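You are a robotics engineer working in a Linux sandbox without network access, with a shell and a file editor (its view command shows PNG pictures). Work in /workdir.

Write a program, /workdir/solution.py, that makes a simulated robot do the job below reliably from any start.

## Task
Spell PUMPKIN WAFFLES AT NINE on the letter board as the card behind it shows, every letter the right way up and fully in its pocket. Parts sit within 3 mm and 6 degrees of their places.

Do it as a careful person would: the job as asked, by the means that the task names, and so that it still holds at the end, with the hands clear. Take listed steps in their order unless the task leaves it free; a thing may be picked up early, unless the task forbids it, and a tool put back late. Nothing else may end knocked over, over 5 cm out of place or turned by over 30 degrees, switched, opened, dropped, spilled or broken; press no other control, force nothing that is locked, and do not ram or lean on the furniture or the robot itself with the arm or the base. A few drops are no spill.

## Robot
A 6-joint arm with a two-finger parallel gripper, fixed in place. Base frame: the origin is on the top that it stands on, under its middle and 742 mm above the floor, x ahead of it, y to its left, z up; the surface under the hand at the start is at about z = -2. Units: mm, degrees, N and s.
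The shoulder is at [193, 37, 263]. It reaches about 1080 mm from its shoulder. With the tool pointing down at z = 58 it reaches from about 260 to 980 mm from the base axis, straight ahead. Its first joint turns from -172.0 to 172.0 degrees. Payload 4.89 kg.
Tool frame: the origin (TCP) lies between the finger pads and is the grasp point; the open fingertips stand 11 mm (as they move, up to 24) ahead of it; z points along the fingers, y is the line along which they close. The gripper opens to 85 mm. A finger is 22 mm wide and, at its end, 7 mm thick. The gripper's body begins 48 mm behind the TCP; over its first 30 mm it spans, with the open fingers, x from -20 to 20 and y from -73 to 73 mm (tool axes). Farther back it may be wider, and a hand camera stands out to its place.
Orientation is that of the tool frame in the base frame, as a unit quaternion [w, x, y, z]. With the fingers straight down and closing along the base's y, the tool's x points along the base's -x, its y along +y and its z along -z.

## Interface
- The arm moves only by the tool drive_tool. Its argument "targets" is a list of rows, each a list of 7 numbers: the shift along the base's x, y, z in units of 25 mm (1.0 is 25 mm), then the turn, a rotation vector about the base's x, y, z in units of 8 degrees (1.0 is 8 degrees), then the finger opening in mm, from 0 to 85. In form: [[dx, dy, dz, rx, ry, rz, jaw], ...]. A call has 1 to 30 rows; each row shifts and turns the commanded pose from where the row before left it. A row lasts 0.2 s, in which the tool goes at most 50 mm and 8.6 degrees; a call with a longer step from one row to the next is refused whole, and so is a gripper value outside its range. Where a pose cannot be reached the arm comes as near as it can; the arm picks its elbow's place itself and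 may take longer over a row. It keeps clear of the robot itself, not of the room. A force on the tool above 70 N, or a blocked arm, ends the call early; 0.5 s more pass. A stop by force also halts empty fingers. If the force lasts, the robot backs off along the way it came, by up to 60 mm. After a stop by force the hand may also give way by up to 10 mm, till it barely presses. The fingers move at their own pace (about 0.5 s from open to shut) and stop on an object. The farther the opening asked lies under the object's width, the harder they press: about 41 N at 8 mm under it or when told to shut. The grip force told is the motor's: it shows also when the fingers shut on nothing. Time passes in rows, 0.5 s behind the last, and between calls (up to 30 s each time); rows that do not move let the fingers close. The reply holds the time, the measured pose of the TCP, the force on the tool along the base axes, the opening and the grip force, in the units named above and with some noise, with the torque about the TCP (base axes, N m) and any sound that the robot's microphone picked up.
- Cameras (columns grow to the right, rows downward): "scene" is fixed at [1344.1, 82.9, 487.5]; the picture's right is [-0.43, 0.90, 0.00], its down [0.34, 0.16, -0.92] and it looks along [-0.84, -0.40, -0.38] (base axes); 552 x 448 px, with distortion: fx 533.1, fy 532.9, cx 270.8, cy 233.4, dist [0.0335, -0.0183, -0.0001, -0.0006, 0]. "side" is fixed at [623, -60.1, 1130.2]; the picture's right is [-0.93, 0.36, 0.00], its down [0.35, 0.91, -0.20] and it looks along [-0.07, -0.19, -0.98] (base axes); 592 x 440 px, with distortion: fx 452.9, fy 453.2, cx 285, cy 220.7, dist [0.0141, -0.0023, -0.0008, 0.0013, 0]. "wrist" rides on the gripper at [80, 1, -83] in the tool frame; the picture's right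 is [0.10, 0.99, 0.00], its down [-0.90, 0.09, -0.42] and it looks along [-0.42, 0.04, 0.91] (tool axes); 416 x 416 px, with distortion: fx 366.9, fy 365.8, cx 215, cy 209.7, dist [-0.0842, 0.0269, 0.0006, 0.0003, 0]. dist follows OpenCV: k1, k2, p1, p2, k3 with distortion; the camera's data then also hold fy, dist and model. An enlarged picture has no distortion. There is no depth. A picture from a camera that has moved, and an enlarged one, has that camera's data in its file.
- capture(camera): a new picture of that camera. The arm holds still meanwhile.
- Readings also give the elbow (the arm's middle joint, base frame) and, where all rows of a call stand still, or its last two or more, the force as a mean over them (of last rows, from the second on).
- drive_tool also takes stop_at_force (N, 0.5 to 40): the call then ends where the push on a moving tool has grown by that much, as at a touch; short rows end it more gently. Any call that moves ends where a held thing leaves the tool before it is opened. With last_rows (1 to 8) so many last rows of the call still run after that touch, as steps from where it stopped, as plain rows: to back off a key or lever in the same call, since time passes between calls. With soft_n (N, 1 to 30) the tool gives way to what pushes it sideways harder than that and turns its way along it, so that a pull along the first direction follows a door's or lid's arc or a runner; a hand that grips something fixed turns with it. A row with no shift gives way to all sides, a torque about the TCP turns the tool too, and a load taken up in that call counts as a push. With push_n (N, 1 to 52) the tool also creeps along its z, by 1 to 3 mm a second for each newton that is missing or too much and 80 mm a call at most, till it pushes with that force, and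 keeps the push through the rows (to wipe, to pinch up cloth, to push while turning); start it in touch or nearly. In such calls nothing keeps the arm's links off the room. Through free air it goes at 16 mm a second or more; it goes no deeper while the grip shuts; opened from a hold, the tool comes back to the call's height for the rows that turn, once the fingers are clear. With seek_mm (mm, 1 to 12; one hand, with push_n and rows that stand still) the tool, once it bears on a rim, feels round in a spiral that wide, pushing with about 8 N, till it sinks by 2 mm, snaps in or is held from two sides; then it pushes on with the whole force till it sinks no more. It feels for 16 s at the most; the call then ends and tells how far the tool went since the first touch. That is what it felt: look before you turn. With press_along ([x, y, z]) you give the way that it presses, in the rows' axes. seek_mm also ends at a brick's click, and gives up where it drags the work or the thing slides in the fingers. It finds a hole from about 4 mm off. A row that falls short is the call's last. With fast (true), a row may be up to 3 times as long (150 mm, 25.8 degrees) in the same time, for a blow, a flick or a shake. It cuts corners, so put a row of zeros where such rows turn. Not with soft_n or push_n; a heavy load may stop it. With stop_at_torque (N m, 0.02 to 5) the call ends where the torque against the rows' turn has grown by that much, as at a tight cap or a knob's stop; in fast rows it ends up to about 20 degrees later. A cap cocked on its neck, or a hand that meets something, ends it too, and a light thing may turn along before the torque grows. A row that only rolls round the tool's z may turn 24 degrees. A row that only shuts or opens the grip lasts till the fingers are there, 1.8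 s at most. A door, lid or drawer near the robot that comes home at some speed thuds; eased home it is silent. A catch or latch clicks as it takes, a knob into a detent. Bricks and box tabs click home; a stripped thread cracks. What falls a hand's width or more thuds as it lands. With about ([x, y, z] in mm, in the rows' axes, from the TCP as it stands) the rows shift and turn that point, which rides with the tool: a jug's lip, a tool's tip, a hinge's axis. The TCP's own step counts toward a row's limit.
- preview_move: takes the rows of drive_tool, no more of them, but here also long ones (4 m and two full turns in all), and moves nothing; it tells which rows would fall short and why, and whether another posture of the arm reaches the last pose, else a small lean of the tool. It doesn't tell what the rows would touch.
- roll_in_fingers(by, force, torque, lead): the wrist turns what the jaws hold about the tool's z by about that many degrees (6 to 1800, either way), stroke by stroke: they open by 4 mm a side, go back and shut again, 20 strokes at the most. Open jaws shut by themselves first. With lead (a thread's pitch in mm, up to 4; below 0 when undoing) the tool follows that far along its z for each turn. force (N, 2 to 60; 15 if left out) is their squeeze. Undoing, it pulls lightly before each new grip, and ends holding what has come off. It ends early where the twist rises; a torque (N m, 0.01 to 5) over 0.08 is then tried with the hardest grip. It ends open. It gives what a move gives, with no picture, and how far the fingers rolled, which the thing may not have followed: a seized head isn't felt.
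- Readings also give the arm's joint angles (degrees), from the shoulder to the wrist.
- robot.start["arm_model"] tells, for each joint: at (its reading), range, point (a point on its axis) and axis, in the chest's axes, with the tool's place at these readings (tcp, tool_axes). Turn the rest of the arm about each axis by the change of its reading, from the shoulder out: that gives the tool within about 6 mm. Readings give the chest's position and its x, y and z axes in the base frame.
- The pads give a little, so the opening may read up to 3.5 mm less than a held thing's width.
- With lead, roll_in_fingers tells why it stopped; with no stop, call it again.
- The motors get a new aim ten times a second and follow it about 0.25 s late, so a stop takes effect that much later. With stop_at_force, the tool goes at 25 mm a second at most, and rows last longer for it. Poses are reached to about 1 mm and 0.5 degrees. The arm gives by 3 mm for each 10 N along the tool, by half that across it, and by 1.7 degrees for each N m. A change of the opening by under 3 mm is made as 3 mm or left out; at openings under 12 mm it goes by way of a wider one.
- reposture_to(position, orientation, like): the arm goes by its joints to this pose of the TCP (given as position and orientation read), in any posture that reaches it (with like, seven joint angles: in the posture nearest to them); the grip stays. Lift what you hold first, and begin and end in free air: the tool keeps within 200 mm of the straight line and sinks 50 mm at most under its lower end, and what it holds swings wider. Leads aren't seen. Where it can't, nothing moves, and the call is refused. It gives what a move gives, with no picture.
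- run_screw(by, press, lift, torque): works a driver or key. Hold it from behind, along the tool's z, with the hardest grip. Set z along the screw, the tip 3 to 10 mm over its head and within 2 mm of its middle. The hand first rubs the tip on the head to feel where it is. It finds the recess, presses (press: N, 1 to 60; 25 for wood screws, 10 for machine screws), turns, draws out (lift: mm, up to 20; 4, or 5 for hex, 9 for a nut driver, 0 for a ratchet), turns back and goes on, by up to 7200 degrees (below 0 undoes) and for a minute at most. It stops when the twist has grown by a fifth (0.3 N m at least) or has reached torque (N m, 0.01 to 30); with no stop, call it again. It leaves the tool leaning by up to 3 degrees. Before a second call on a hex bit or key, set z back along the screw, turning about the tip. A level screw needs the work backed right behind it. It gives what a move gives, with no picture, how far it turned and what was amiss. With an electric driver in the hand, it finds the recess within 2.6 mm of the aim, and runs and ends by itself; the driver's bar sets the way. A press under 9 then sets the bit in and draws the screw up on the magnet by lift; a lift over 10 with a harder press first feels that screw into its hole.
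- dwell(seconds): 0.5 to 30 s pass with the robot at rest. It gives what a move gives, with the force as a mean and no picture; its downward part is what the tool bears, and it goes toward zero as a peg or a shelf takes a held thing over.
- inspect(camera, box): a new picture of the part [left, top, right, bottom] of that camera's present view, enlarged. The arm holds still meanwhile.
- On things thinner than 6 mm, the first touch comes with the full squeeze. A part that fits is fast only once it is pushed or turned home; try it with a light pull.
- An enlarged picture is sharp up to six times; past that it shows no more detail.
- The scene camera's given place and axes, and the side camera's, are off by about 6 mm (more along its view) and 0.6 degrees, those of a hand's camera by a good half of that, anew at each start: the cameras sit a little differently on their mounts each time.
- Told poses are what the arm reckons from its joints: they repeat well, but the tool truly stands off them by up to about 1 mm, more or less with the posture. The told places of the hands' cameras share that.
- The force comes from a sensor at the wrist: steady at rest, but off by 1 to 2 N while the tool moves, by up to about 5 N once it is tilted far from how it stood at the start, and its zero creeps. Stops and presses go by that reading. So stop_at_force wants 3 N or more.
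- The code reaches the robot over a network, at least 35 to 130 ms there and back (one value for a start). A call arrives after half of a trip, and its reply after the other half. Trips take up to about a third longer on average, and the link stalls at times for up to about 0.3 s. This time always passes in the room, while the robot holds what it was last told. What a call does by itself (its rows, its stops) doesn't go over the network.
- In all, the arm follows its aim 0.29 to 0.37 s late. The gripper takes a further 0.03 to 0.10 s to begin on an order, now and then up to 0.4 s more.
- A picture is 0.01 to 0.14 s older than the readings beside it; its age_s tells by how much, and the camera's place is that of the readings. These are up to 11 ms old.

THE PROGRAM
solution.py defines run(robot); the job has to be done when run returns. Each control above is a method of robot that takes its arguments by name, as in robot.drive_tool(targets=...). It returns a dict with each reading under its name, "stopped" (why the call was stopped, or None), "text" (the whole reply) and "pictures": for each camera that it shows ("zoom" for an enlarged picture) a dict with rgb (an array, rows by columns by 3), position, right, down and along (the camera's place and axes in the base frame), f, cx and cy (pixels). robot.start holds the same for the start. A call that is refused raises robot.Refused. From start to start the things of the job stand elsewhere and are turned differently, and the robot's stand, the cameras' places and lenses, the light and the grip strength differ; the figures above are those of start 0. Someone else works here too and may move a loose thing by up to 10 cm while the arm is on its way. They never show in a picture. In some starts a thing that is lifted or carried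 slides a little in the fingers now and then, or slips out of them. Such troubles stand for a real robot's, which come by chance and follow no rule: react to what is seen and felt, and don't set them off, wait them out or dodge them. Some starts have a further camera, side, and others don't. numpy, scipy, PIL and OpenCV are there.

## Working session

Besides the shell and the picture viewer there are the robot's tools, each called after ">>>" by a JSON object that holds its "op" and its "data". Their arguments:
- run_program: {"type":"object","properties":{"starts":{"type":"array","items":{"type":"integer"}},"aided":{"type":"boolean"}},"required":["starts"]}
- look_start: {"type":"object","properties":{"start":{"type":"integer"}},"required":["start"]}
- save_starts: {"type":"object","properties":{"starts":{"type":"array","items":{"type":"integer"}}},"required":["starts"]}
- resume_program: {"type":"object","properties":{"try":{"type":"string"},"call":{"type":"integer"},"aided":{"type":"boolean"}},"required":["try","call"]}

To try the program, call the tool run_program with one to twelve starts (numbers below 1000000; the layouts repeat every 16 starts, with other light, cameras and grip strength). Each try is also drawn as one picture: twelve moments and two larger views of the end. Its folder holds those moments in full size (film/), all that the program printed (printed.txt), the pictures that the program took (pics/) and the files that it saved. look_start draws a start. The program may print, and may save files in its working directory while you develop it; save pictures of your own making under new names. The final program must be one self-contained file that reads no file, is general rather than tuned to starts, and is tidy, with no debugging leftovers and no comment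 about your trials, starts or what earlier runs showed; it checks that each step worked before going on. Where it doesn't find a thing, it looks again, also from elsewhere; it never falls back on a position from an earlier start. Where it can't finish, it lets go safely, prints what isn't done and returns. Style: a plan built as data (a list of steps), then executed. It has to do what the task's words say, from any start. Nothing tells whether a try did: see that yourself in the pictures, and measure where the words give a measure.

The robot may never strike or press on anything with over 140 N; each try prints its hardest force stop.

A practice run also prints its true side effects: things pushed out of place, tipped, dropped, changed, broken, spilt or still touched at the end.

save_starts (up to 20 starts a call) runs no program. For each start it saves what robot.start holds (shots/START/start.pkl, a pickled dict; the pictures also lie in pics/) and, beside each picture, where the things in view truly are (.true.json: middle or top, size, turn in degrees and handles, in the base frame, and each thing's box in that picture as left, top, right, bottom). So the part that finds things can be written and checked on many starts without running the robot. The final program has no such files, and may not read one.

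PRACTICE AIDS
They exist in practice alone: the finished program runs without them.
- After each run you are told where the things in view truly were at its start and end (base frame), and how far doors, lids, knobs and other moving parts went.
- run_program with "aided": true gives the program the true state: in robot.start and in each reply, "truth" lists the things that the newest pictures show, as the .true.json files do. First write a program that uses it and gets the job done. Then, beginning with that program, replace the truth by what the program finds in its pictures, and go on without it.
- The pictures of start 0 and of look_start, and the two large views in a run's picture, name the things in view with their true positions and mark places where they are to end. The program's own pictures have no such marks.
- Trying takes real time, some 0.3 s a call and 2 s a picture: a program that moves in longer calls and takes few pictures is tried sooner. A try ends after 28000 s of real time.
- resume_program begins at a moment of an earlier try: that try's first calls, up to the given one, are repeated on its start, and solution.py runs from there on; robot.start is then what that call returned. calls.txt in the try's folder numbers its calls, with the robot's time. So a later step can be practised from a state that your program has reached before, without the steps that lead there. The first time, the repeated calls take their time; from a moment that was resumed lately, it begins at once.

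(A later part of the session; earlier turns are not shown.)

```bash
cd /workdir && sed -n '135,$p' runs/023_start364/trace.txt | grep -v "note\|best_grasp\|take None\|reply" | cut -c1-150; for s in 262 296 313 330 347 364 381 398 415 422 435 452; do grep -h "calibrate n" runs/023_start$s/trace.txt | cut -c1-150; done
```

```text
[150] right_way_up flipped False
[156] measure_held True slid [ 0.68  0.18 -0.38 -0.06  0.8   0.08] at [-0.64  0.1  22.93] score 0.97 sup 0.91
[156] track support 0.94 n 160 moved [-0.02  0.63  0.   -0.04]
[158]    lowered [-0.33  0.47  9.68]
[159]    lowered [0.09 0.42 0.18]
[161] insert True
[162] shows_seated True I 1.01 [-0.2   0.14 -0.35 -0.37  0.37 -0.2 ]
[162] == STEP put N in row 1, pocket 7 cpu 25
[165] right_way_up flipped False
[171] measure_held True slid [ 0.12 -0.51 -0.27 -0.02 -0.17 -0.03] at [ 0.15  0.51 22.22] score 0.97 sup 0.92
[171] track support 0.95 n 138 moved [ 0.5  -0.31 -0.    0.11]
[173]    lowered [0.29 0.03 9.79]
[174]    lowered [0.07 0.42 5.62]
[176]    lowered [-0.09  0.26 10.15]
[177]    lowered [-0.15  0.27  5.76]
[181] measure_held True slid [-0.48  0.07  0.24 -0.01 -0.07 -0.  ] at [-0.34  0.43 21.98] score 0.97 sup 0.92
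[181] track support 0.99 n 134 moved [-0.12 -0.03 -0.   -0.02]
[183]    lowered [ 0.2  -0.63 10.21]
[184]    lowered [0.84 0.55 6.98]
[186]    lowered [ 1.57 -0.26  9.92]
[187]    lowered [1.6  0.45 6.71]
[189]    lowered [-1.53  0.12  9.97]
[190]    lowered [-1.22 -0.08  0.19]
[192] insert True
[193] shows_seated True N 1.00 [-0.6   0.18 -0.56  0.18 -0.19 -0.05]
[193] == STEP put W in row 2, pocket 1 cpu 26
[201] measure_held True slid [ 0.32  0.21 -0.16  0.01  0.05 -0.  ] at [-0.33  0.05 22.11] score 0.97 sup 0.99
[201] track support 0.87 n 139 moved [-0.13 -0.44  0.   -0.01]
[203]    lowered [ 0.36 -0.03 10.17]
[204]    lowered [ 0.37 -0.21  0.8 ]
[206] insert True
[207] shows_seated True W 1.00 [ 0.07 -0.17  0.35 -0.42  0.13 -0.26]
[207] == STEP put A in row 2, pocket 2 cpu 27
[216] measure_held True slid [-1.32 -0.54 -0.85 -0.17 -1.16 -0.27] at [-1.41  0.44 22.8 ] score 0.96 sup 0.96
[216] track support 0.79 n 333 moved [-0.46 -0.25  0.    0.03]
[218]    lowered [ 0.49 -0.05  9.72]
[219]    lowered [-0.22  0.34  6.46]
[221]    lowered [-0.32  0.02 10.01]
[222]    lowered [-0.42  0.28  6.06]
[226] measure_held True slid [ 0.31  0.18  0.08 -0.08  0.07 -0.12] at [-1.11  0.26 22.71] score 0.96 sup 0.93
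[226] track support 0.75 n 337 moved [ 0.12  0.18  0.   -0.01]
[228]    lowered [ 0.28 -0.17 10.65]
[229]    lowered [-0.39  0.55  6.09]
[231]    lowered [ 0.77  0.36 10.03]
[232]    lowered [0.37 0.56 6.92]
[234]    lowered [-0.88  0.01  9.8 ]
[235]    lowered [-0.53  0.23  0.55]
[237] insert True
[238] shows_seated True A 1.00 [ 0.17  0.34  0.44 -0.31 -0.75  0.1 ]
[238] == STEP put F in row 2, pocket 3 cpu 28
[246] measure_held True slid [-0.7  -0.31 -0.25 -0.01 -0.59 -0.03] at [-0.75  0.17 22.4 ] score 0.96 sup 0.94
[246] track support 0.78 n 338 moved [-0.09  0.25  0.    0.08]
[248]    lowered [0.6  0.39 9.81]
[249]    lowered [-0.42  0.09  0.45]
[251] insert True
[252] shows_seated True F 1.00 [ 0.3   0.02 -0.09 -0.21 -1.26 -0.36]
[252] == STEP put F in row 2, pocket 4 cpu 29
[260] measure_held True slid [ 0.64  0.29 -1.17  0.05  0.35 -0.07] at [-2.82  0.19 25.01] score 0.96 sup 1.00
[260] track support 0.82 n 252 moved [ 0.56  0.5   0.   -0.18]
[262]    lowered [ 0.16  0.11 10.04]
[263]    lowered [ 0.14 -0.01  0.25]
[265] insert True
[266] shows_seated True F 1.01 [-0.26 -0.38 -0.24  0.47  0.95 -0.08]
[266] == STEP put L in row 2, pocket 5 cpu 29
[274] measure_held True slid [ 1.18 -0.14 -0.65  0.05  0.37 -0.06] at [ 3.13  0.09 23.19] score 0.98 sup 1.00
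[274] track support 0.88 n 224 moved [-0.08 -0.02  0.    0.03]
[276]    lowered [ 0.21 -0.15 10.19]
[277]    lowered [ 0.07 -0.29  0.08]
[279] insert True
[280] shows_seated True L 1.01 [-0.13 -0.07 -0.19 -0.42  0.02  0.07]
[280] == STEP put E in row 2, pocket 6 cpu 30
[288] measure_held True slid [-0.4  -0.58 -3.21 -0.05  0.11 -0.1 ] at [-0.36  0.42 25.15] score 0.97 sup 0.93
[288] track support 0.85 n 228 moved [-0.03 -0.57  0.    0.12]
[290]    lowered [0.35 0.08 9.94]
[291]    lowered [-0.29  0.57  5.93]
[293]    lowered [ 0.14  0.33 10.79]
[294]    lowered [-0.54  0.08  5.42]
[298] measure_held True slid [ 0.09 -0.07  0.13 -0.03  0.02 -0.09] at [-0.27  0.49 25.02] score 0.97 sup 0.91
[298] track support 0.86 n 233 moved [-0.23 -0.01  0.   -0.03]
[300]    lowered [ 0.45 -0.1   9.99]
[301]    lowered [-0.25  0.58  6.06]
[303]    lowered [ 1.1  -0.46 10.16]
[304]    lowered [1.4  0.37 6.9 ]
[306]    lowered [-0.83  0.16  9.93]
[307]    lowered [-0.56  0.36  0.36]
[309] insert True
[310] shows_seated True E 1.00 [ 0.18  0.58 -0.25 -0.13 -0.88 -0.02]
[310] == STEP put S in row 2, pocket 7 cpu 30
[320] measure_held True slid [-0.31 -0.09 -0.42 -0.01 -0.66  0.03] at [-4.76  0.12 23.01] score 0.98 sup 0.91
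[320] track support 0.97 n 71 moved [0.17 0.43 0.   0.01]
[322]    lowered [0.3  0.16 9.43]
[323]    lowered [0.   0.22 5.22]
[325]    lowered [ 0.01 -0.19 10.94]
[326]    lowered [-0.25  0.56  4.74]
[330] measure_held True slid [-0.16  0.08 -0.02 -0.02  0.08  0.04] at [-4.92  0.04 22.97] score 0.97 sup 0.90
[330] track support 0.97 n 71 moved [-0.   -0.15  0.   -0.03]
[332]    lowered [ 0.13  0.62 10.71]
[333]    lowered [-0.17  0.28  5.18]
[335]    lowered [ 1.21 -0.16 10.04]
[336]    lowered [1.59 0.27 6.67]
[338]    lowered [-0.96  0.18  9.77]
[339]    lowered [-0.78 -0.02  1.32]
[341] insert True
[342] shows_seated True S 1.00 [-0.26 -0.45 -0.32 -0.61 -1.27  0.27]
[342] == STEP put A in row 3, pocket 1 cpu 31
[350] measure_held True slid [-0.89 -0.48 -0.94 -0.01 -0.71 -0.03] at [-0.63  0.23 23.3 ] score 0.96 sup 0.97
[350] track support 0.71 n 158 moved [-0.47 -0.1   0.    0.15]
[352]    lowered [0.02 0.06 9.49]
[353]    lowered [-0.42  0.19  6.31]
[355]    lowered [-0.33 -0.22  9.86]
[356]    lowered [-0.48  0.13  1.29]
[358] insert True
[359] shows_seated True A 1.00 [ 0.23  0.22  0.71 -0.03 -0.46 -0.19]
[359] == STEP put T in row 3, pocket 2 cpu 32
[367] measure_held True slid [-0.65 -0.49 -1.95 -0.04  0.04 -0.05] at [-5.88  0.39 24.57] score 0.97 sup 0.89
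[367] track support 0.73 n 218 moved [ 0.65 -0.1   0.   -0.21]
[369]    lowered [-0.18  0.08 10.1 ]
[370]    lowered [-0.38  0.14  0.87]
[372] insert True
[373] shows_seated True T 1.01 [ 0.05  0.28  0.15 -0.27 -0.16  0.  ]
[373] == STEP put N in row 3, pocket 4 cpu 33
[376] right_way_up flipped False
[382] measure_held True slid [-0.12 -0.05 -0.41 -0.08  0.2   0.12] at [ 0.26  0.21 22.46] score 0.97 sup 0.99
[382] track support 0.82 n 168 moved [ 0.17  0.59  0.   -0.22]
[384]    lowered [ 0.3  -0.27 10.17]
[385]    lowered [0.07 0.3  0.43]
[387] insert True
[388] shows_seated True N 1.00 [ 0.1   0.45  0.   -0.39  0.23 -0.05]
[388] == STEP put I in row 3, pocket 5 cpu 34
[391] right_way_up flipped False
[397] measure_held True slid [ 1.15  0.02 -1.22 -0.01  0.19 -0.01] at [-3.07  0.02 25.42] score 0.93 sup 1.00
[397] track support 0.80 n 159 moved [ 0.29 -0.17 -0.    0.04]
[399]    lowered [ 0.05 -0.27  9.9 ]
[400]    lowered [ 0.02 -0.01  0.13]
[402] insert True
[403] shows_seated True I 1.01 [-0.29  0.49  0.1  -0.13  0.81  0.14]
[403] == STEP put N in row 3, pocket 6 cpu 34
[406] right_way_up flipped False
[412] measure_held True slid [ 0.37 -0.13 -0.23 -0.01  0.6  -0.04] at [-4.73 -0.29 23.14] score 0.95 sup 1.00
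[412] track support 0.73 n 153 moved [-0.83 -0.23 -0.    0.15]
[414]    lowered [-0.16  0.43 10.11]
[415]    lowered [0.18 0.14 0.72]
[417] insert True
[418] shows_seated True N 1.00 [ 0.   -0.24 -0.03 -0.52  0.24 -0.05]
[418] == STEP put E in row 3, pocket 7 cpu 35
[426] measure_held True slid [-0.14  0.18 -1.8   0.08 -0.04 -0.19] at [ 0.3   0.17 24.14] score 0.97 sup 0.95
[426] track support 0.82 n 96 moved [-0.02  0.54  0.   -0.07]
[428]    lowered [ 0.22 -0.43  9.86]
[429]    lowered [ 0.39 -0.17  0.36]
[431] insert True
[432] shows_seated True E 1.00 [ 0.37 -0.31 -0.05 -0.44 -0.17 -0.08]
[432] == STEP check the board cpu 35
[432] set_down None
[434] track support 0.95 n 301 moved [ 0.13 -0.49 -0.    0.09]
[434] shows_seated True A 1.00 [ 0.03 -0.49 -1.05 -0.32 -0.9   0.06]
[434] shows_seated True U 1.00 [-0.73 -0.05 -2.3  -0.05 -1.07  0.18]
[434] shows_seated True A 1.00 [ 0.33 -0.14 -1.42 -1.25 -1.58  0.31]
[434] shows_seated True F 1.00 [ 0.46 -0.3  -2.02 -0.72 -0.66 -0.32]
[434] shows_seated True N 1.00 [ 0.07 -0.48 -2.06  0.08 -0.74 -0.06]
[434] shows_seated True T 1.00 [ 0.08 -0.42 -2.09 -0.46 -0.04  0.05]
[434] shows_seated True P 1.00 [-0.72  0.48 -1.34 -0.74 -1.29  0.04]
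[434] shows_seated True P 1.00 [ 0.58 -0.01 -1.95 -0.54 -0.85 -0.03]
[434] shows_seated True M 1.00 [ 0.14  0.25 -1.97 -1.01 -0.67  0.02]
[434] shows_seated True F 1.00 [ 0.16 -0.49 -1.9  -0.38 -0.6  -0.35]
[434] shows_seated True W 1.00 [-0.31 -0.67 -1.29  0.23 -0.67 -0.09]
[436] track support 0.84 n 270 moved [ 0.8   0.35 -0.   -0.17]
[436] shows_seated True I 1.00 [-0.49 -0.81 -2.43 -0.17 -1.37  0.29]
[436] shows_seated True L 1.00 [-0.62 -0.55 -2.8  -0.26 -2.93  0.55]
[436] shows_seated True N 1.00 [ 0.33  0.68 -3.12  0.14 -1.11  0.18]
[436] shows_seated True S 1.00 [ 0.07 -0.56 -2.94 -0.71 -0.75  0.26]
[436] shows_seated True E 1.00 [ 0.32  0.18 -2.5  -0.79 -0.97  0.21]
[436] shows_seated True I 1.00 [-0.75  0.57 -3.39 -0.69 -0.36  0.2 ]
[436] shows_seated True E 1.00 [ 0.14 -1.13 -2.8  -0.14 -0.89  0.08]
[436] shows_seated True N 1.00 [-0.2  -0.8  -1.61  0.47 -0.58  0.  ]
[436] shows_seated True K 1.00 [-0.94  0.37 -3.25 -0.7  -1.04  0.24]
[436] == STEP empty the hand cpu 36
[436] == STEP clear the hand cpu 36
[26] calibrate n 8 level -7.44 tilt [11.89 -0.07  0.01] mount [ 1.61  3.5  -7.47 -0.29  0.35  0.1 ] err 0.20
[26] calibrate n 8 level -5.24 tilt [11.96  0.04 -0.  ] mount [-1.35  0.18  7.81  0.09  0.25 -0.37] err 0.19
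[26] calibrate n 8 level -8.61 tilt [12.08  0.06 -0.01] mount [-0.89  1.73 -2.36 -0.09  0.17 -0.04] err 0.15
[26] calibrate n 8 level -4.01 tilt [12.1   0.09 -0.01] mount [ 0.71  0.16  1.88  0.58 -0.1   0.12] err 0.21
[26] calibrate n 8 level -3.62 tilt [11.95  0.   -0.  ] mount [-2.74 -0.74  3.33 -0.15 -0.06  0.2 ] err 0.20
[26] calibrate n 8 level -6.15 tilt [12.2  -0.2   0.02] mount [ 1.46  4.71 -0.76  0.14  0.13 -0.12] err 0.24
[26] calibrate n 8 level -2.45 tilt [12.03  0.03 -0.  ] mount [ -1.7    0.71 -10.91  -0.03   0.23   0.18] err 0.23
[26] calibrate n 8 level -4.19 tilt [11.97  0.01 -0.  ] mount [-0.51 -0.51 -1.2  -0.04  0.06  0.07] err 0.13
[26] calibrate n 8 level -9.28 tilt [11.92 -0.05  0.01] mount [ 0.77  0.3   3.18  0.01  0.17 -0.13] err 0.15
[26] calibrate n 8 level -8.11 tilt [11.98  0.1  -0.01] mount [-4.75  4.37 -1.65 -0.    0.36  0.09] err 0.20
[26] calibrate n 8 level -8.29 tilt [12.04 -0.21  0.02] mount [-3.37 -1.29 -8.53  0.1   0.39  0.24] err 0.29
[26] calibrate n 8 level -7.13 tilt [11.94 -0.05  0.01] mount [ 0.08  0.4   0.63  0.13 -0.18 -0.03] err 0.18
```

```bash
cd /workdir && cat src/p1_head.py | cut -c1-140 && cat src/p3_arm.py
```

```text
"""Spell PUMPKIN WAFFLES AT NINE on the letter board.

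The board, the card, the wall and the tiles are found by fitting their shapes to pictures.
Each tile is pinched by its upper and lower edge, measured in the fingers, lined up with its
pocket and lowered into it. A tile that can't be taken that way, or that has fallen askew, is
first set down on a free spot, face up. Units: mm, degrees, N. Poses are 4 x 4 matrices.
"""
from collections import Counter, namedtuple
from dataclasses import dataclass, replace
from functools import partial
from itertools import product

import cv2
import numpy as np
from numpy.linalg import inv, norm
from scipy.optimize import minimize
from scipy.spatial.transform import Rotation

# ------------------------------------------------------------------ the things of the job

TEXT = ("PUMPKIN", "WAFFLES", "AT NINE")

# A tile's frame: origin in its middle, y up the letter, z out of the lettered face.
TILE = np.array([16.0, 20.0, 9.0])      # half sizes
TILE_BEVEL = 1.1

# The board's frame: origin in the middle of its top, y up the slope, z out of the top.
PITCH = np.array([38.0, 67.0])
POCKET = np.array([16.65, 20.6])        # half sizes
POCKET_DEPTH = 7.0
PANEL = np.array([142.4, 105.6])        # half sizes inside the wooden frame
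BOARD = np.array([151.5, 114.5])        # half sizes outside it
BOARD_SLOPE = 12.0
BOARD_HEIGHT = 50.5                     # of its origin over the table

# The card's frame: origin in the middle of its grid of letters, z out of its front.
CARD_PITCH = np.array([36.6, 48.25])
CARD_SLOPE = 62.0
CARD_HEIGHT = 90.3

# Outlines of the printed letters in tenths of a mm, with the ink on the left hand.
GLYPHS = {
    "A": "-106,-107 -62,-107 -42,-49 40,-49 60,-107 104,-107 25,109 -27,109 / -32,-17 -1,76 "
         "30,-17",
    "E": "91,-106 91,-72 -40,-72 -40,-15 75,-15 75,19 -40,19 -40,75 85,76 85,110 -85,110 -85,-107",
    "F": "-76,-106 -30,-106 -30,-26 81,-26 81,8 -30,8 -30,76 84,76 84,110 -76,110",
    "I": "21,109 -24,110 -24,-107 21,-107",
    "K": "109,-107 9,18 102,110 49,110 -48,11 -48,110 -93,110 -93,-106 -48,-106 -48,-27 -21,-7 "
         "57,-107",
    "L": "87,-107 87,-72 -29,-72 -29,110 -75,110 -75,-107",
    "M": "100,99 44,99 0,-45 -45,99 -100,99 -100,-97 -65,-97 -65,59 -15,-97 14,-97 64,59 64,-97 "
         "100,-97",
    "N": "91,110 50,110 52,-56 -42,110 -94,110 -94,-106 -54,-106 -55,58 38,-106 91,-106",
    "O": "70,89 51,99 30,107 -6,110 -34,106 -56,98 -73,87 -88,72 -102,43 -106,17 -106,-14 -98,-48 "
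         "-87,-68 -71,-86 -42,-101 -14,-106 10,-106 30,-103 49,-96 68,-86 82,-71 92,-56 100,-34 "
         "104,-10 104,19 96,52 84,74 / -47,58 -28,71 -2,76 20,73 34,65 45,55 56,37 61,13 61,-7 "
         "56,-32 43,-56 22,-70 -7,-73 -27,-68 -44,-56 -58,-34 -63,-9 -63,13 -60,34",
    "P": "-85,-106 -40,-106 -40,-29 21,-29 42,-26 65,-16 79,-3 87,10 92,29 92,56 85,77 70,95 "
         "47,105 23,110 -85,110 / 17,76 34,70 43,61 47,49 47,32 41,18 32,10 17,5 -40,5 -40,76",
    "R": "105,-106 46,-17 75,-4 90,18 94,35 95,54 91,71 82,87 64,101 34,110 -95,110 -95,-106 "
         "-50,-106 -49,-24 4,-24 55,-106 / -49,10 -49,76 21,76 36,70 46,60 49,47 47,29 39,18 "
         "30,13 15,10",
    "S": "-70,-90 -51,-99 -27,-106 14,-107 50,-99 69,-89 80,-77 87,-61 89,-38 86,-21 79,-8 67,3 "
         "46,13 -24,30 -37,39 -41,48 -41,61 -35,71 -22,77 -4,80 15,78 26,73 35,65 41,52 84,59 "
         "75,82 59,99 28,109 -17,110 -54,102 -75,85 -83,67 -85,46 -81,30 -74,16 -62,6 -42,-4 "
         "27,-20 41,-30 46,-41 45,-54 40,-64 28,-70 12,-74 -13,-74 -31,-69 -44,-59 -52,-42 "
         "-95,-49 -86,-72",
    "T": "92,110 -94,110 -94,75 -23,75 -23,-107 21,-107 21,75 92,75",
    "U": "92,110 47,110 47,-24 45,-38 40,-50 30,-63 19,-69 4,-72 -13,-72 -29,-67 -40,-57 -48,-42 "
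         "-50,-24 -50,110 -95,110 -95,-41 -85,-70 -68,-90 -38,-103 -10,-107 14,-106 45,-98 64,-88 "
         "76,-76 87,-56 92,-30",
    "W": "-119,87 -76,-85 -33,-84 -2,49 28,-84 71,-84 115,87 80,87 49,-49 18,87 -22,87 -52,-50 "
         "-84,87",
}

Slot = namedtuple("Slot", "letter row column")
SLOTS = [Slot(letter, row, column)
         for row, line in enumerate(TEXT) for column, letter in enumerate(line)]
LETTERED = [slot for slot in SLOTS if slot.letter != " "]


class Setback(Exception):
    """A step did not work out."""


# ------------------------------------------------------------------ geometry

def frame(position=(0, 0, 0), axes=np.eye(3)):
    """A pose, or a stack of poses, from positions and axes (as columns)."""
    position, axes = np.asarray(position, float), np.asarray(axes, float)
    pose = np.zeros(np.broadcast_shapes(position.shape[:-1], axes.shape[:-2]) + (4, 4))
    pose[..., :3, :3], pose[..., :3, 3], pose[..., 3, 3] = axes, position, 1
    return pose


def shift(x=0.0, y=0.0, z=0.0):
    return frame(np.stack(np.broadcast_arrays(x, y, z), -1))


def turn(x=0.0, y=0.0, z=0.0):
    vector = np.stack(np.broadcast_arrays(x, y, z), -1).astype(float)
    return frame(axes=Rotation.from_rotvec(vector, degrees=True).as_matrix())


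def nudge(change):
    return shift(*change[:3]) @ turn(*change[3:])


def offset(origin, pose):
    """The shift and the rotation vector that lead from one pose to another, in its axes."""
    step = inv(origin) @ pose
    return np.r_[step[:3, 3], Rotation.from_matrix(step[:3, :3]).as_rotvec(degrees=True)]


def apply(pose, points):
    points = np.asarray(points, float)
    return points @ np.swapaxes(pose[..., :3, :3], -1, -2) + pose[..., None, :3, 3]


def place(pose):
    return pose[..., :3, 3]


def heading(pose):
    return np.degrees(np.arctan2(pose[1, 0], pose[0, 0]))


def upright(pose, height):
    """The level frame under a pose."""
    return shift(pose[0, 3], pose[1, 3], height) @ turn(z=heading(pose))


def unit(vectors):
    return vectors / np.maximum(norm(vectors, axis=-1, keepdims=True), 1e-9)


def grid(*axes):
    return np.stack(np.meshgrid(*axes, indexing="ij"), -1).reshape(-1, len(axes)).astype(float)


def box(pose, low, high):
    """A box between two corners given in a frame, as (pose of its middle, half sizes)."""
    low, high = np.array(low, float), np.array(high, float)
    return pose @ shift(*(low + high) / 2), np.abs(high - low) / 2


def grown(solids, margin):
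    return [(pose, half + margin) for pose, half in solids]


def distance(solid, points):
    """How far points lie outside a box; negative inside."""
    pose, half = solid
    beyond = np.abs((points - place(pose)) @ pose[:3, :3]) - half
    return norm(np.maximum(beyond, 0), axis=-1) + np.minimum(beyond.max(-1), 0)


def hidden(solids, eye, points):
    """Which points have one of the boxes between them and the eye."""
    covered = np.zeros(points.shape[:-1], bool)
    for pose, half in solids:
        start = (eye - place(pose)) @ pose[:3, :3]
        ray = (points - eye) @ pose[:3, :3] + 1e-9
        first, second = (-half - start) / ray, (half - start) / ray
        enter, leave = np.minimum(first, second).max(-1), np.maximum(first, second).min(-1)
        covered |= (enter < leave) & (enter < 1) & (leave > 0)
    return covered


def seat(slot):
    """The pose of a tile that sits in a slot's pocket, in the board's frame."""
    return shift(*PITCH * (slot.column - 3, 1 - slot.row), TILE[2] - POCKET_DEPTH)



# ------------------------------------------------------------------ the robot's shape

SHOULDER = np.array([60.0, 0.0, 263.0])     # where the first two joint axes meet
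UPPER_ARM, FOREARM = 425.0, 392.0
WRIST_SIDE, WRIST_LINK, HAND = 134.0, 100.0, 242.0
DOWN = turn(y=180)
STAND = [box(np.eye(4), (-120, -215, 65), (150, 135, 100)),
         box(np.eye(4), (-110, -100, 0), (110, 100, 65)),
         box(np.eye(4), (-10, -70, 100), (130, 70, 330)),
         box(np.eye(4), (-130, -205, 100), (-50, -125, 1200))]


def fingertip(jaw):
    """How far the fingertips stand ahead of the TCP at an opening."""
    return np.interp(jaw, (0, 20, 40, 50, 60, 70, 85), (23.8, 24, 22.3, 20.6, 18.7, 16.1, 11))


def hand_balls(jaw):
    """Balls (x, y, z, radius) that cover the hand and its camera, in the tool frame."""
    pad, tip = jaw / 2, fingertip(jaw)
    finger = [*((x, pad + 3.5, tip - 3.7, 4.2) for x in (-7.5, -2.5, 2.5, 7.5)),
              *((x, pad + 6.5, tip - back, 7.3) for x in (-4.5, 4.5) for back in (12, 22)),
              (0, pad + 9, tip - 35, 14), (0, pad + 13, tip - 52, 23),
              (0, pad / 2 + 25, tip - 74, 27), (0, 40, -78, 31)]
    body = [(0, 0, -80, 38), (0, 0, -115, 45), (0, 0, -155, 45), (0, 0, -195, 48),
            (0, 0, -HAND, 60), (88, 0, -97, 28), (55, 0, -110, 26),
            (-44, 0, -100, 24), (-44, 0, -125, 24)]
    return np.vstack([finger, np.multiply(finger, (1, -1, 1, 1)), body])


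def finger_boxes(tool, jaw):
    pad, tip = jaw / 2, fingertip(jaw)
    parts = [((-12, pad - 1, tip + 1), (12, pad + 15, tip - 42)),
             ((-21, pad - 4, tip - 36), (21, pad + 38, -80))]
    return [box(tool, np.multiply(low, (1, side, 1)), np.multiply(high, (1, side, 1)))
            for low, high in parts for side in (-1, 1)]


def posture(poses):
    """Coordinates that follow the joints: azimuth, span, TCP height, pitch, roll and spin."""
    x, y, _ = (place(poses) - HAND * poses[:, :3, 2] - SHOULDER).T
    span = np.sqrt(np.maximum(x * x + y * y - WRIST_SIDE ** 2, 0))
    azimuth = (np.degrees(np.arctan2(y, x) - np.arctan2(WRIST_SIDE, span)) + 180) % 360 - 180
    axes = (turn(z=-azimuth) @ poses @ DOWN)[:, :3, :3]
    return np.c_[azimuth, span, poses[:, 2, 3],
                 Rotation.from_matrix(axes).as_euler("YXZ", degrees=True)]


def posed(postures):
    azimuth, span, height = postures[:, :3].T
    axes = Rotation.from_euler("YXZ", postures[:, 3:], degrees=True).as_matrix()
    poses = (shift(*SHOULDER) @ turn(z=azimuth) @ shift(span, WRIST_SIDE) @ frame(axes=axes)
             @ DOWN @ shift(z=HAND))
    poses[:, 2, 3] = height
    return poses


def skeleton(poses):
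    """Which poses the arm reaches, and balls that cover its links there."""
    azimuth, span, _, pitch, roll, spin = posture(poses).T
    ahead = span - WRIST_LINK * np.cos(np.radians(pitch))
    above = (poses[:, 2, 3] - HAND * poses[:, 2, 2] - SHOULDER[2]
             + WRIST_LINK * np.sin(np.radians(pitch)))
    stretch = np.hypot(ahead, above)
    bend = (UPPER_ARM ** 2 + stretch ** 2 - FOREARM ** 2) / (2 * UPPER_ARM * stretch)
    rise = np.arctan2(above, ahead) + np.arccos(np.clip(bend, -1, 1))
    chest = shift(*SHOULDER) @ turn(z=azimuth)
    folded = norm(place(poses) - place(chest @ shift(y=WRIST_SIDE)), axis=1) < 175
    reached = ((160 < stretch) & (stretch < UPPER_ARM + FOREARM - 5) & (ahead > 120) & ~folded
               & (np.abs(azimuth) < 165) & (np.abs(spin) < 171) & (np.abs(roll) < 66))
    wrist = np.c_[ahead, 0 * ahead, above][:, None]
    elbow = UPPER_ARM * np.c_[np.cos(rise), 0 * rise, np.sin(rise)][:, None]
    share, side, radii = np.array([(0, 134, 58), (0, 70, 50), (0, 7, 58), (0.18, 7, 48),
                                   (0.36, 7, 48), (0.54, 7, 48), (0.75, 7, 55), (1, 7, 75),
                                   (1, 138, 80)]).T
    centres = wrist + share[:, None] * (elbow - wrist) + np.outer(side, (0, 1, 0))
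    return reached, apply(chest, centres), radii


def clearance(poses, balls, solids):
    """The least gap between the robot and the solids at each pose; negative out of reach."""
    reached, links, radii = skeleton(poses)
    centres = np.concatenate([apply(poses, balls[:, :3]), links], 1)[reached]
    radii = np.r_[balls[:, 3], radii]
    gaps = np.full(len(poses), -1000.0)
    gaps[reached] = np.min([(distance(solid, centres) - radii).min(1) for solid in solids], 0)
    return gaps


# ------------------------------------------------------------------ moving

def blend(start, end, shares):
    """Poses on the straight way between two poses."""
    steps = np.multiply.outer(shares, offset(start, end))
    return start @ shift(*steps.T[:3]) @ turn(*steps.T[3:])


def line(start, end, step):
    change = offset(start, end)
    count = int(max(norm(change[:3]) / step, norm(change[3:]) / 4)) + 1
    return blend(start, end, np.arange(1, count + 1) / count)


def glide(start, end, pace=1.0):
    """Poses, a row apart, that lead evenly from one posture to another and ease in and out."""
    first, last = posture(np.array([start, end]))
    shares = np.linspace(0, 1, 25)
    poses = posed(first + np.outer(shares, last - first))
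    turns = Rotation.from_matrix((inv(poses[:-1]) @ poses[1:])[:, :3, :3]).magnitude()
    rows = np.maximum(norm(np.diff(place(poses), axis=0), axis=1) / 42, np.degrees(turns) / 7.8)
    rows = np.r_[0, np.cumsum(rows / pace + 1e-6)]
    if rows[-1] < 0.01:
        return np.array([end])
    steps = np.r_[0.5, np.ones(int(rows[-1])), 0.5]
    shares = np.interp(np.cumsum(steps) / steps.sum() * rows[-1], rows, shares)
    return posed(first + np.outer(shares, last - first))


def plain_ways(start, goal, via):
    """Ways that rise, cross over (if need be by way of another pose) and sink."""
    def raised(pose, height):
        return shift(z=max(0, height - pose[2, 3])) @ pose

    middle = posture(via[None])
    middle[0, 5] = np.clip(posture(np.array([start, goal]))[:, 5].mean(), -160, 160)
    for detour, height in product((False, True), (0, 110, 150, 200, 260, 330)):
        middle[0, 2] = max(height, 150)
        for first, last in ((1, 1), (1, 0), (0, 1), (0, 0))[:4 if height else 1]:
            corners = [start, raised(start, height * first), *posed(middle)[:detour],
                       raised(goal, height * last), goal]
            yield np.concatenate([glide(a, b) for a, b in zip(corners, corners[1:])
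                                  if a is start or not np.allclose(a, b)])


def winding_way(start, goal, is_clear):
    """A slow way out of a tight place, found by growing random trees from both ends."""
    def joins(a, b):
        return is_clear(glide(a, b, 0.4))

    random = np.random.default_rng(0)
    trees = [[start]], [[goal]]
    for side in (0, 1) * 400:
        branch = trees[side][random.integers(len(trees[side]))]
        step = random.normal((0, 0, 30, 0, 0, 0), (5, 50, 50, 12, 8, 30))
        pose = posed(posture(branch[-1][None]) + step)[0]
        if joins(branch[-1], pose):
            trees[side].append([*branch, pose])
            other = trees[1 - side][random.integers(len(trees[1 - side]))]
            if joins(pose, other[-1]):
                corners = [*branch, pose, *other[::-1]][::-1 if side else 1]
                legs = []
                while len(corners) > 1:
                    far = next(i for i in range(len(corners) - 1, 0, -1)
                               if i == 1 or joins(corners[0], corners[i]))
                    legs.append(glide(corners[0], corners[far], 0.4))
                    corners = corners[far:]
                return np.concatenate(legs)
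    return None


def route(start, goal, via, balls, solids):
    """A short way that keeps well clear of the solids, or None."""
    ends = clearance(np.array([start, goal]), balls, solids)
    if ends[1] < -3:
        return None
    least = np.clip(ends.min() - 2, -60, 12)
    ways = []
    for way in plain_ways(start, goal, via):
        gaps = clearance(way, balls, solids)
        if gaps.min() > least:
            ways.append((len(way) + np.maximum(30 - gaps, 0).sum() / 4, way))
        if len(ways) > 5:
            break
    if ways:
        return min(ways, key=lambda entry: entry[0])[1]
    return winding_way(start, goal, lambda way: clearance(way, balls, solids).min() > least)


class Arm:
    """The robot's controls in terms of poses. `aim` follows the pose that was commanded."""

    def __init__(self, robot):
        self.robot = robot
        self.mount = np.eye(4)      # the hand camera's true pose in its told frame
        self.read(robot.start)
        self.aim, self.jaw = self.pose, 85.0
        self.look()

    def read(self, reply):
        axes = Rotation.from_quat(np.roll(reply["orientation"], -1)).as_matrix()
        self.pose = frame(reply["position"], axes)
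        self.width, self.stopped = reply["grip_width"], reply.get("stopped")

    def rows(self, poses):
        rows, at = [], self.aim
        for pose in poses:
            step = np.round(place(pose) - place(at), 1)
            twist = Rotation.from_matrix((pose @ inv(at))[:3, :3]).as_rotvec(degrees=True).round(1)
            at = frame(place(at) + step, (turn(*twist) @ at)[:3, :3])
            rows.append([*(step / 25).tolist(), *(twist / 8).tolist(), float(self.jaw)])
        return rows

    def drive(self, poses, **options):
        """Go through poses that are a row apart; tell whether nothing stopped the arm."""
        for part in np.array_split(np.array(poses), -(-len(poses) // 30)):
            self.read(self.robot.drive_tool(targets=self.rows(part), **options))
            if self.stopped:
                self.aim = self.stopped_on([self.aim, *part])
                return False
            error = norm(offset(part[-1], self.pose))
            self.aim = blend(part[-1], self.pose, 0.2 if error < 3 else 1)
        return True

    def stopped_on(self, poses):
        """The commanded pose after a stop: on the rows' line if the reply says so."""
        if "row's line" not in self.stopped:
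            return self.pose
        way = np.concatenate([blend(a, b, np.linspace(0, 1, 41)) for a, b in zip(poses, poses[1:])])
        return way[norm(place(way) - place(self.pose), axis=1).argmin()]

    def grip(self, jaw):
        self.jaw = jaw
        self.drive([self.aim, self.aim])

    def look(self):
        picture = self.robot.capture(camera="wrist")["pictures"]["wrist"]
        self.view = View(picture, self.mount, finger_boxes(self.pose, self.width))
        self.camera = inv(self.pose) @ self.view.pose
        return self.view

    def enlarge(self, point):
        """An enlarged picture of a tile at a point that the last picture showed."""
        pixel, half = self.view.project(point), 32 / self.view.grain(point)
        pixel = np.clip(pixel, half, self.view.size - 1 - half)
        part = np.r_[pixel - half, pixel + half].astype(int).tolist()
        picture = self.robot.inspect(camera="wrist", box=part)["pictures"]["zoom"]
        return View(picture, self.mount, self.view.blinds)

    def effort(self, poses):
        """About how many rows it takes to get to each pose."""
        change = np.abs(posture(poses) - posture(self.aim[None]))
        return (change / (4, 42, 42, 8, 8, 8)).max(1)
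```

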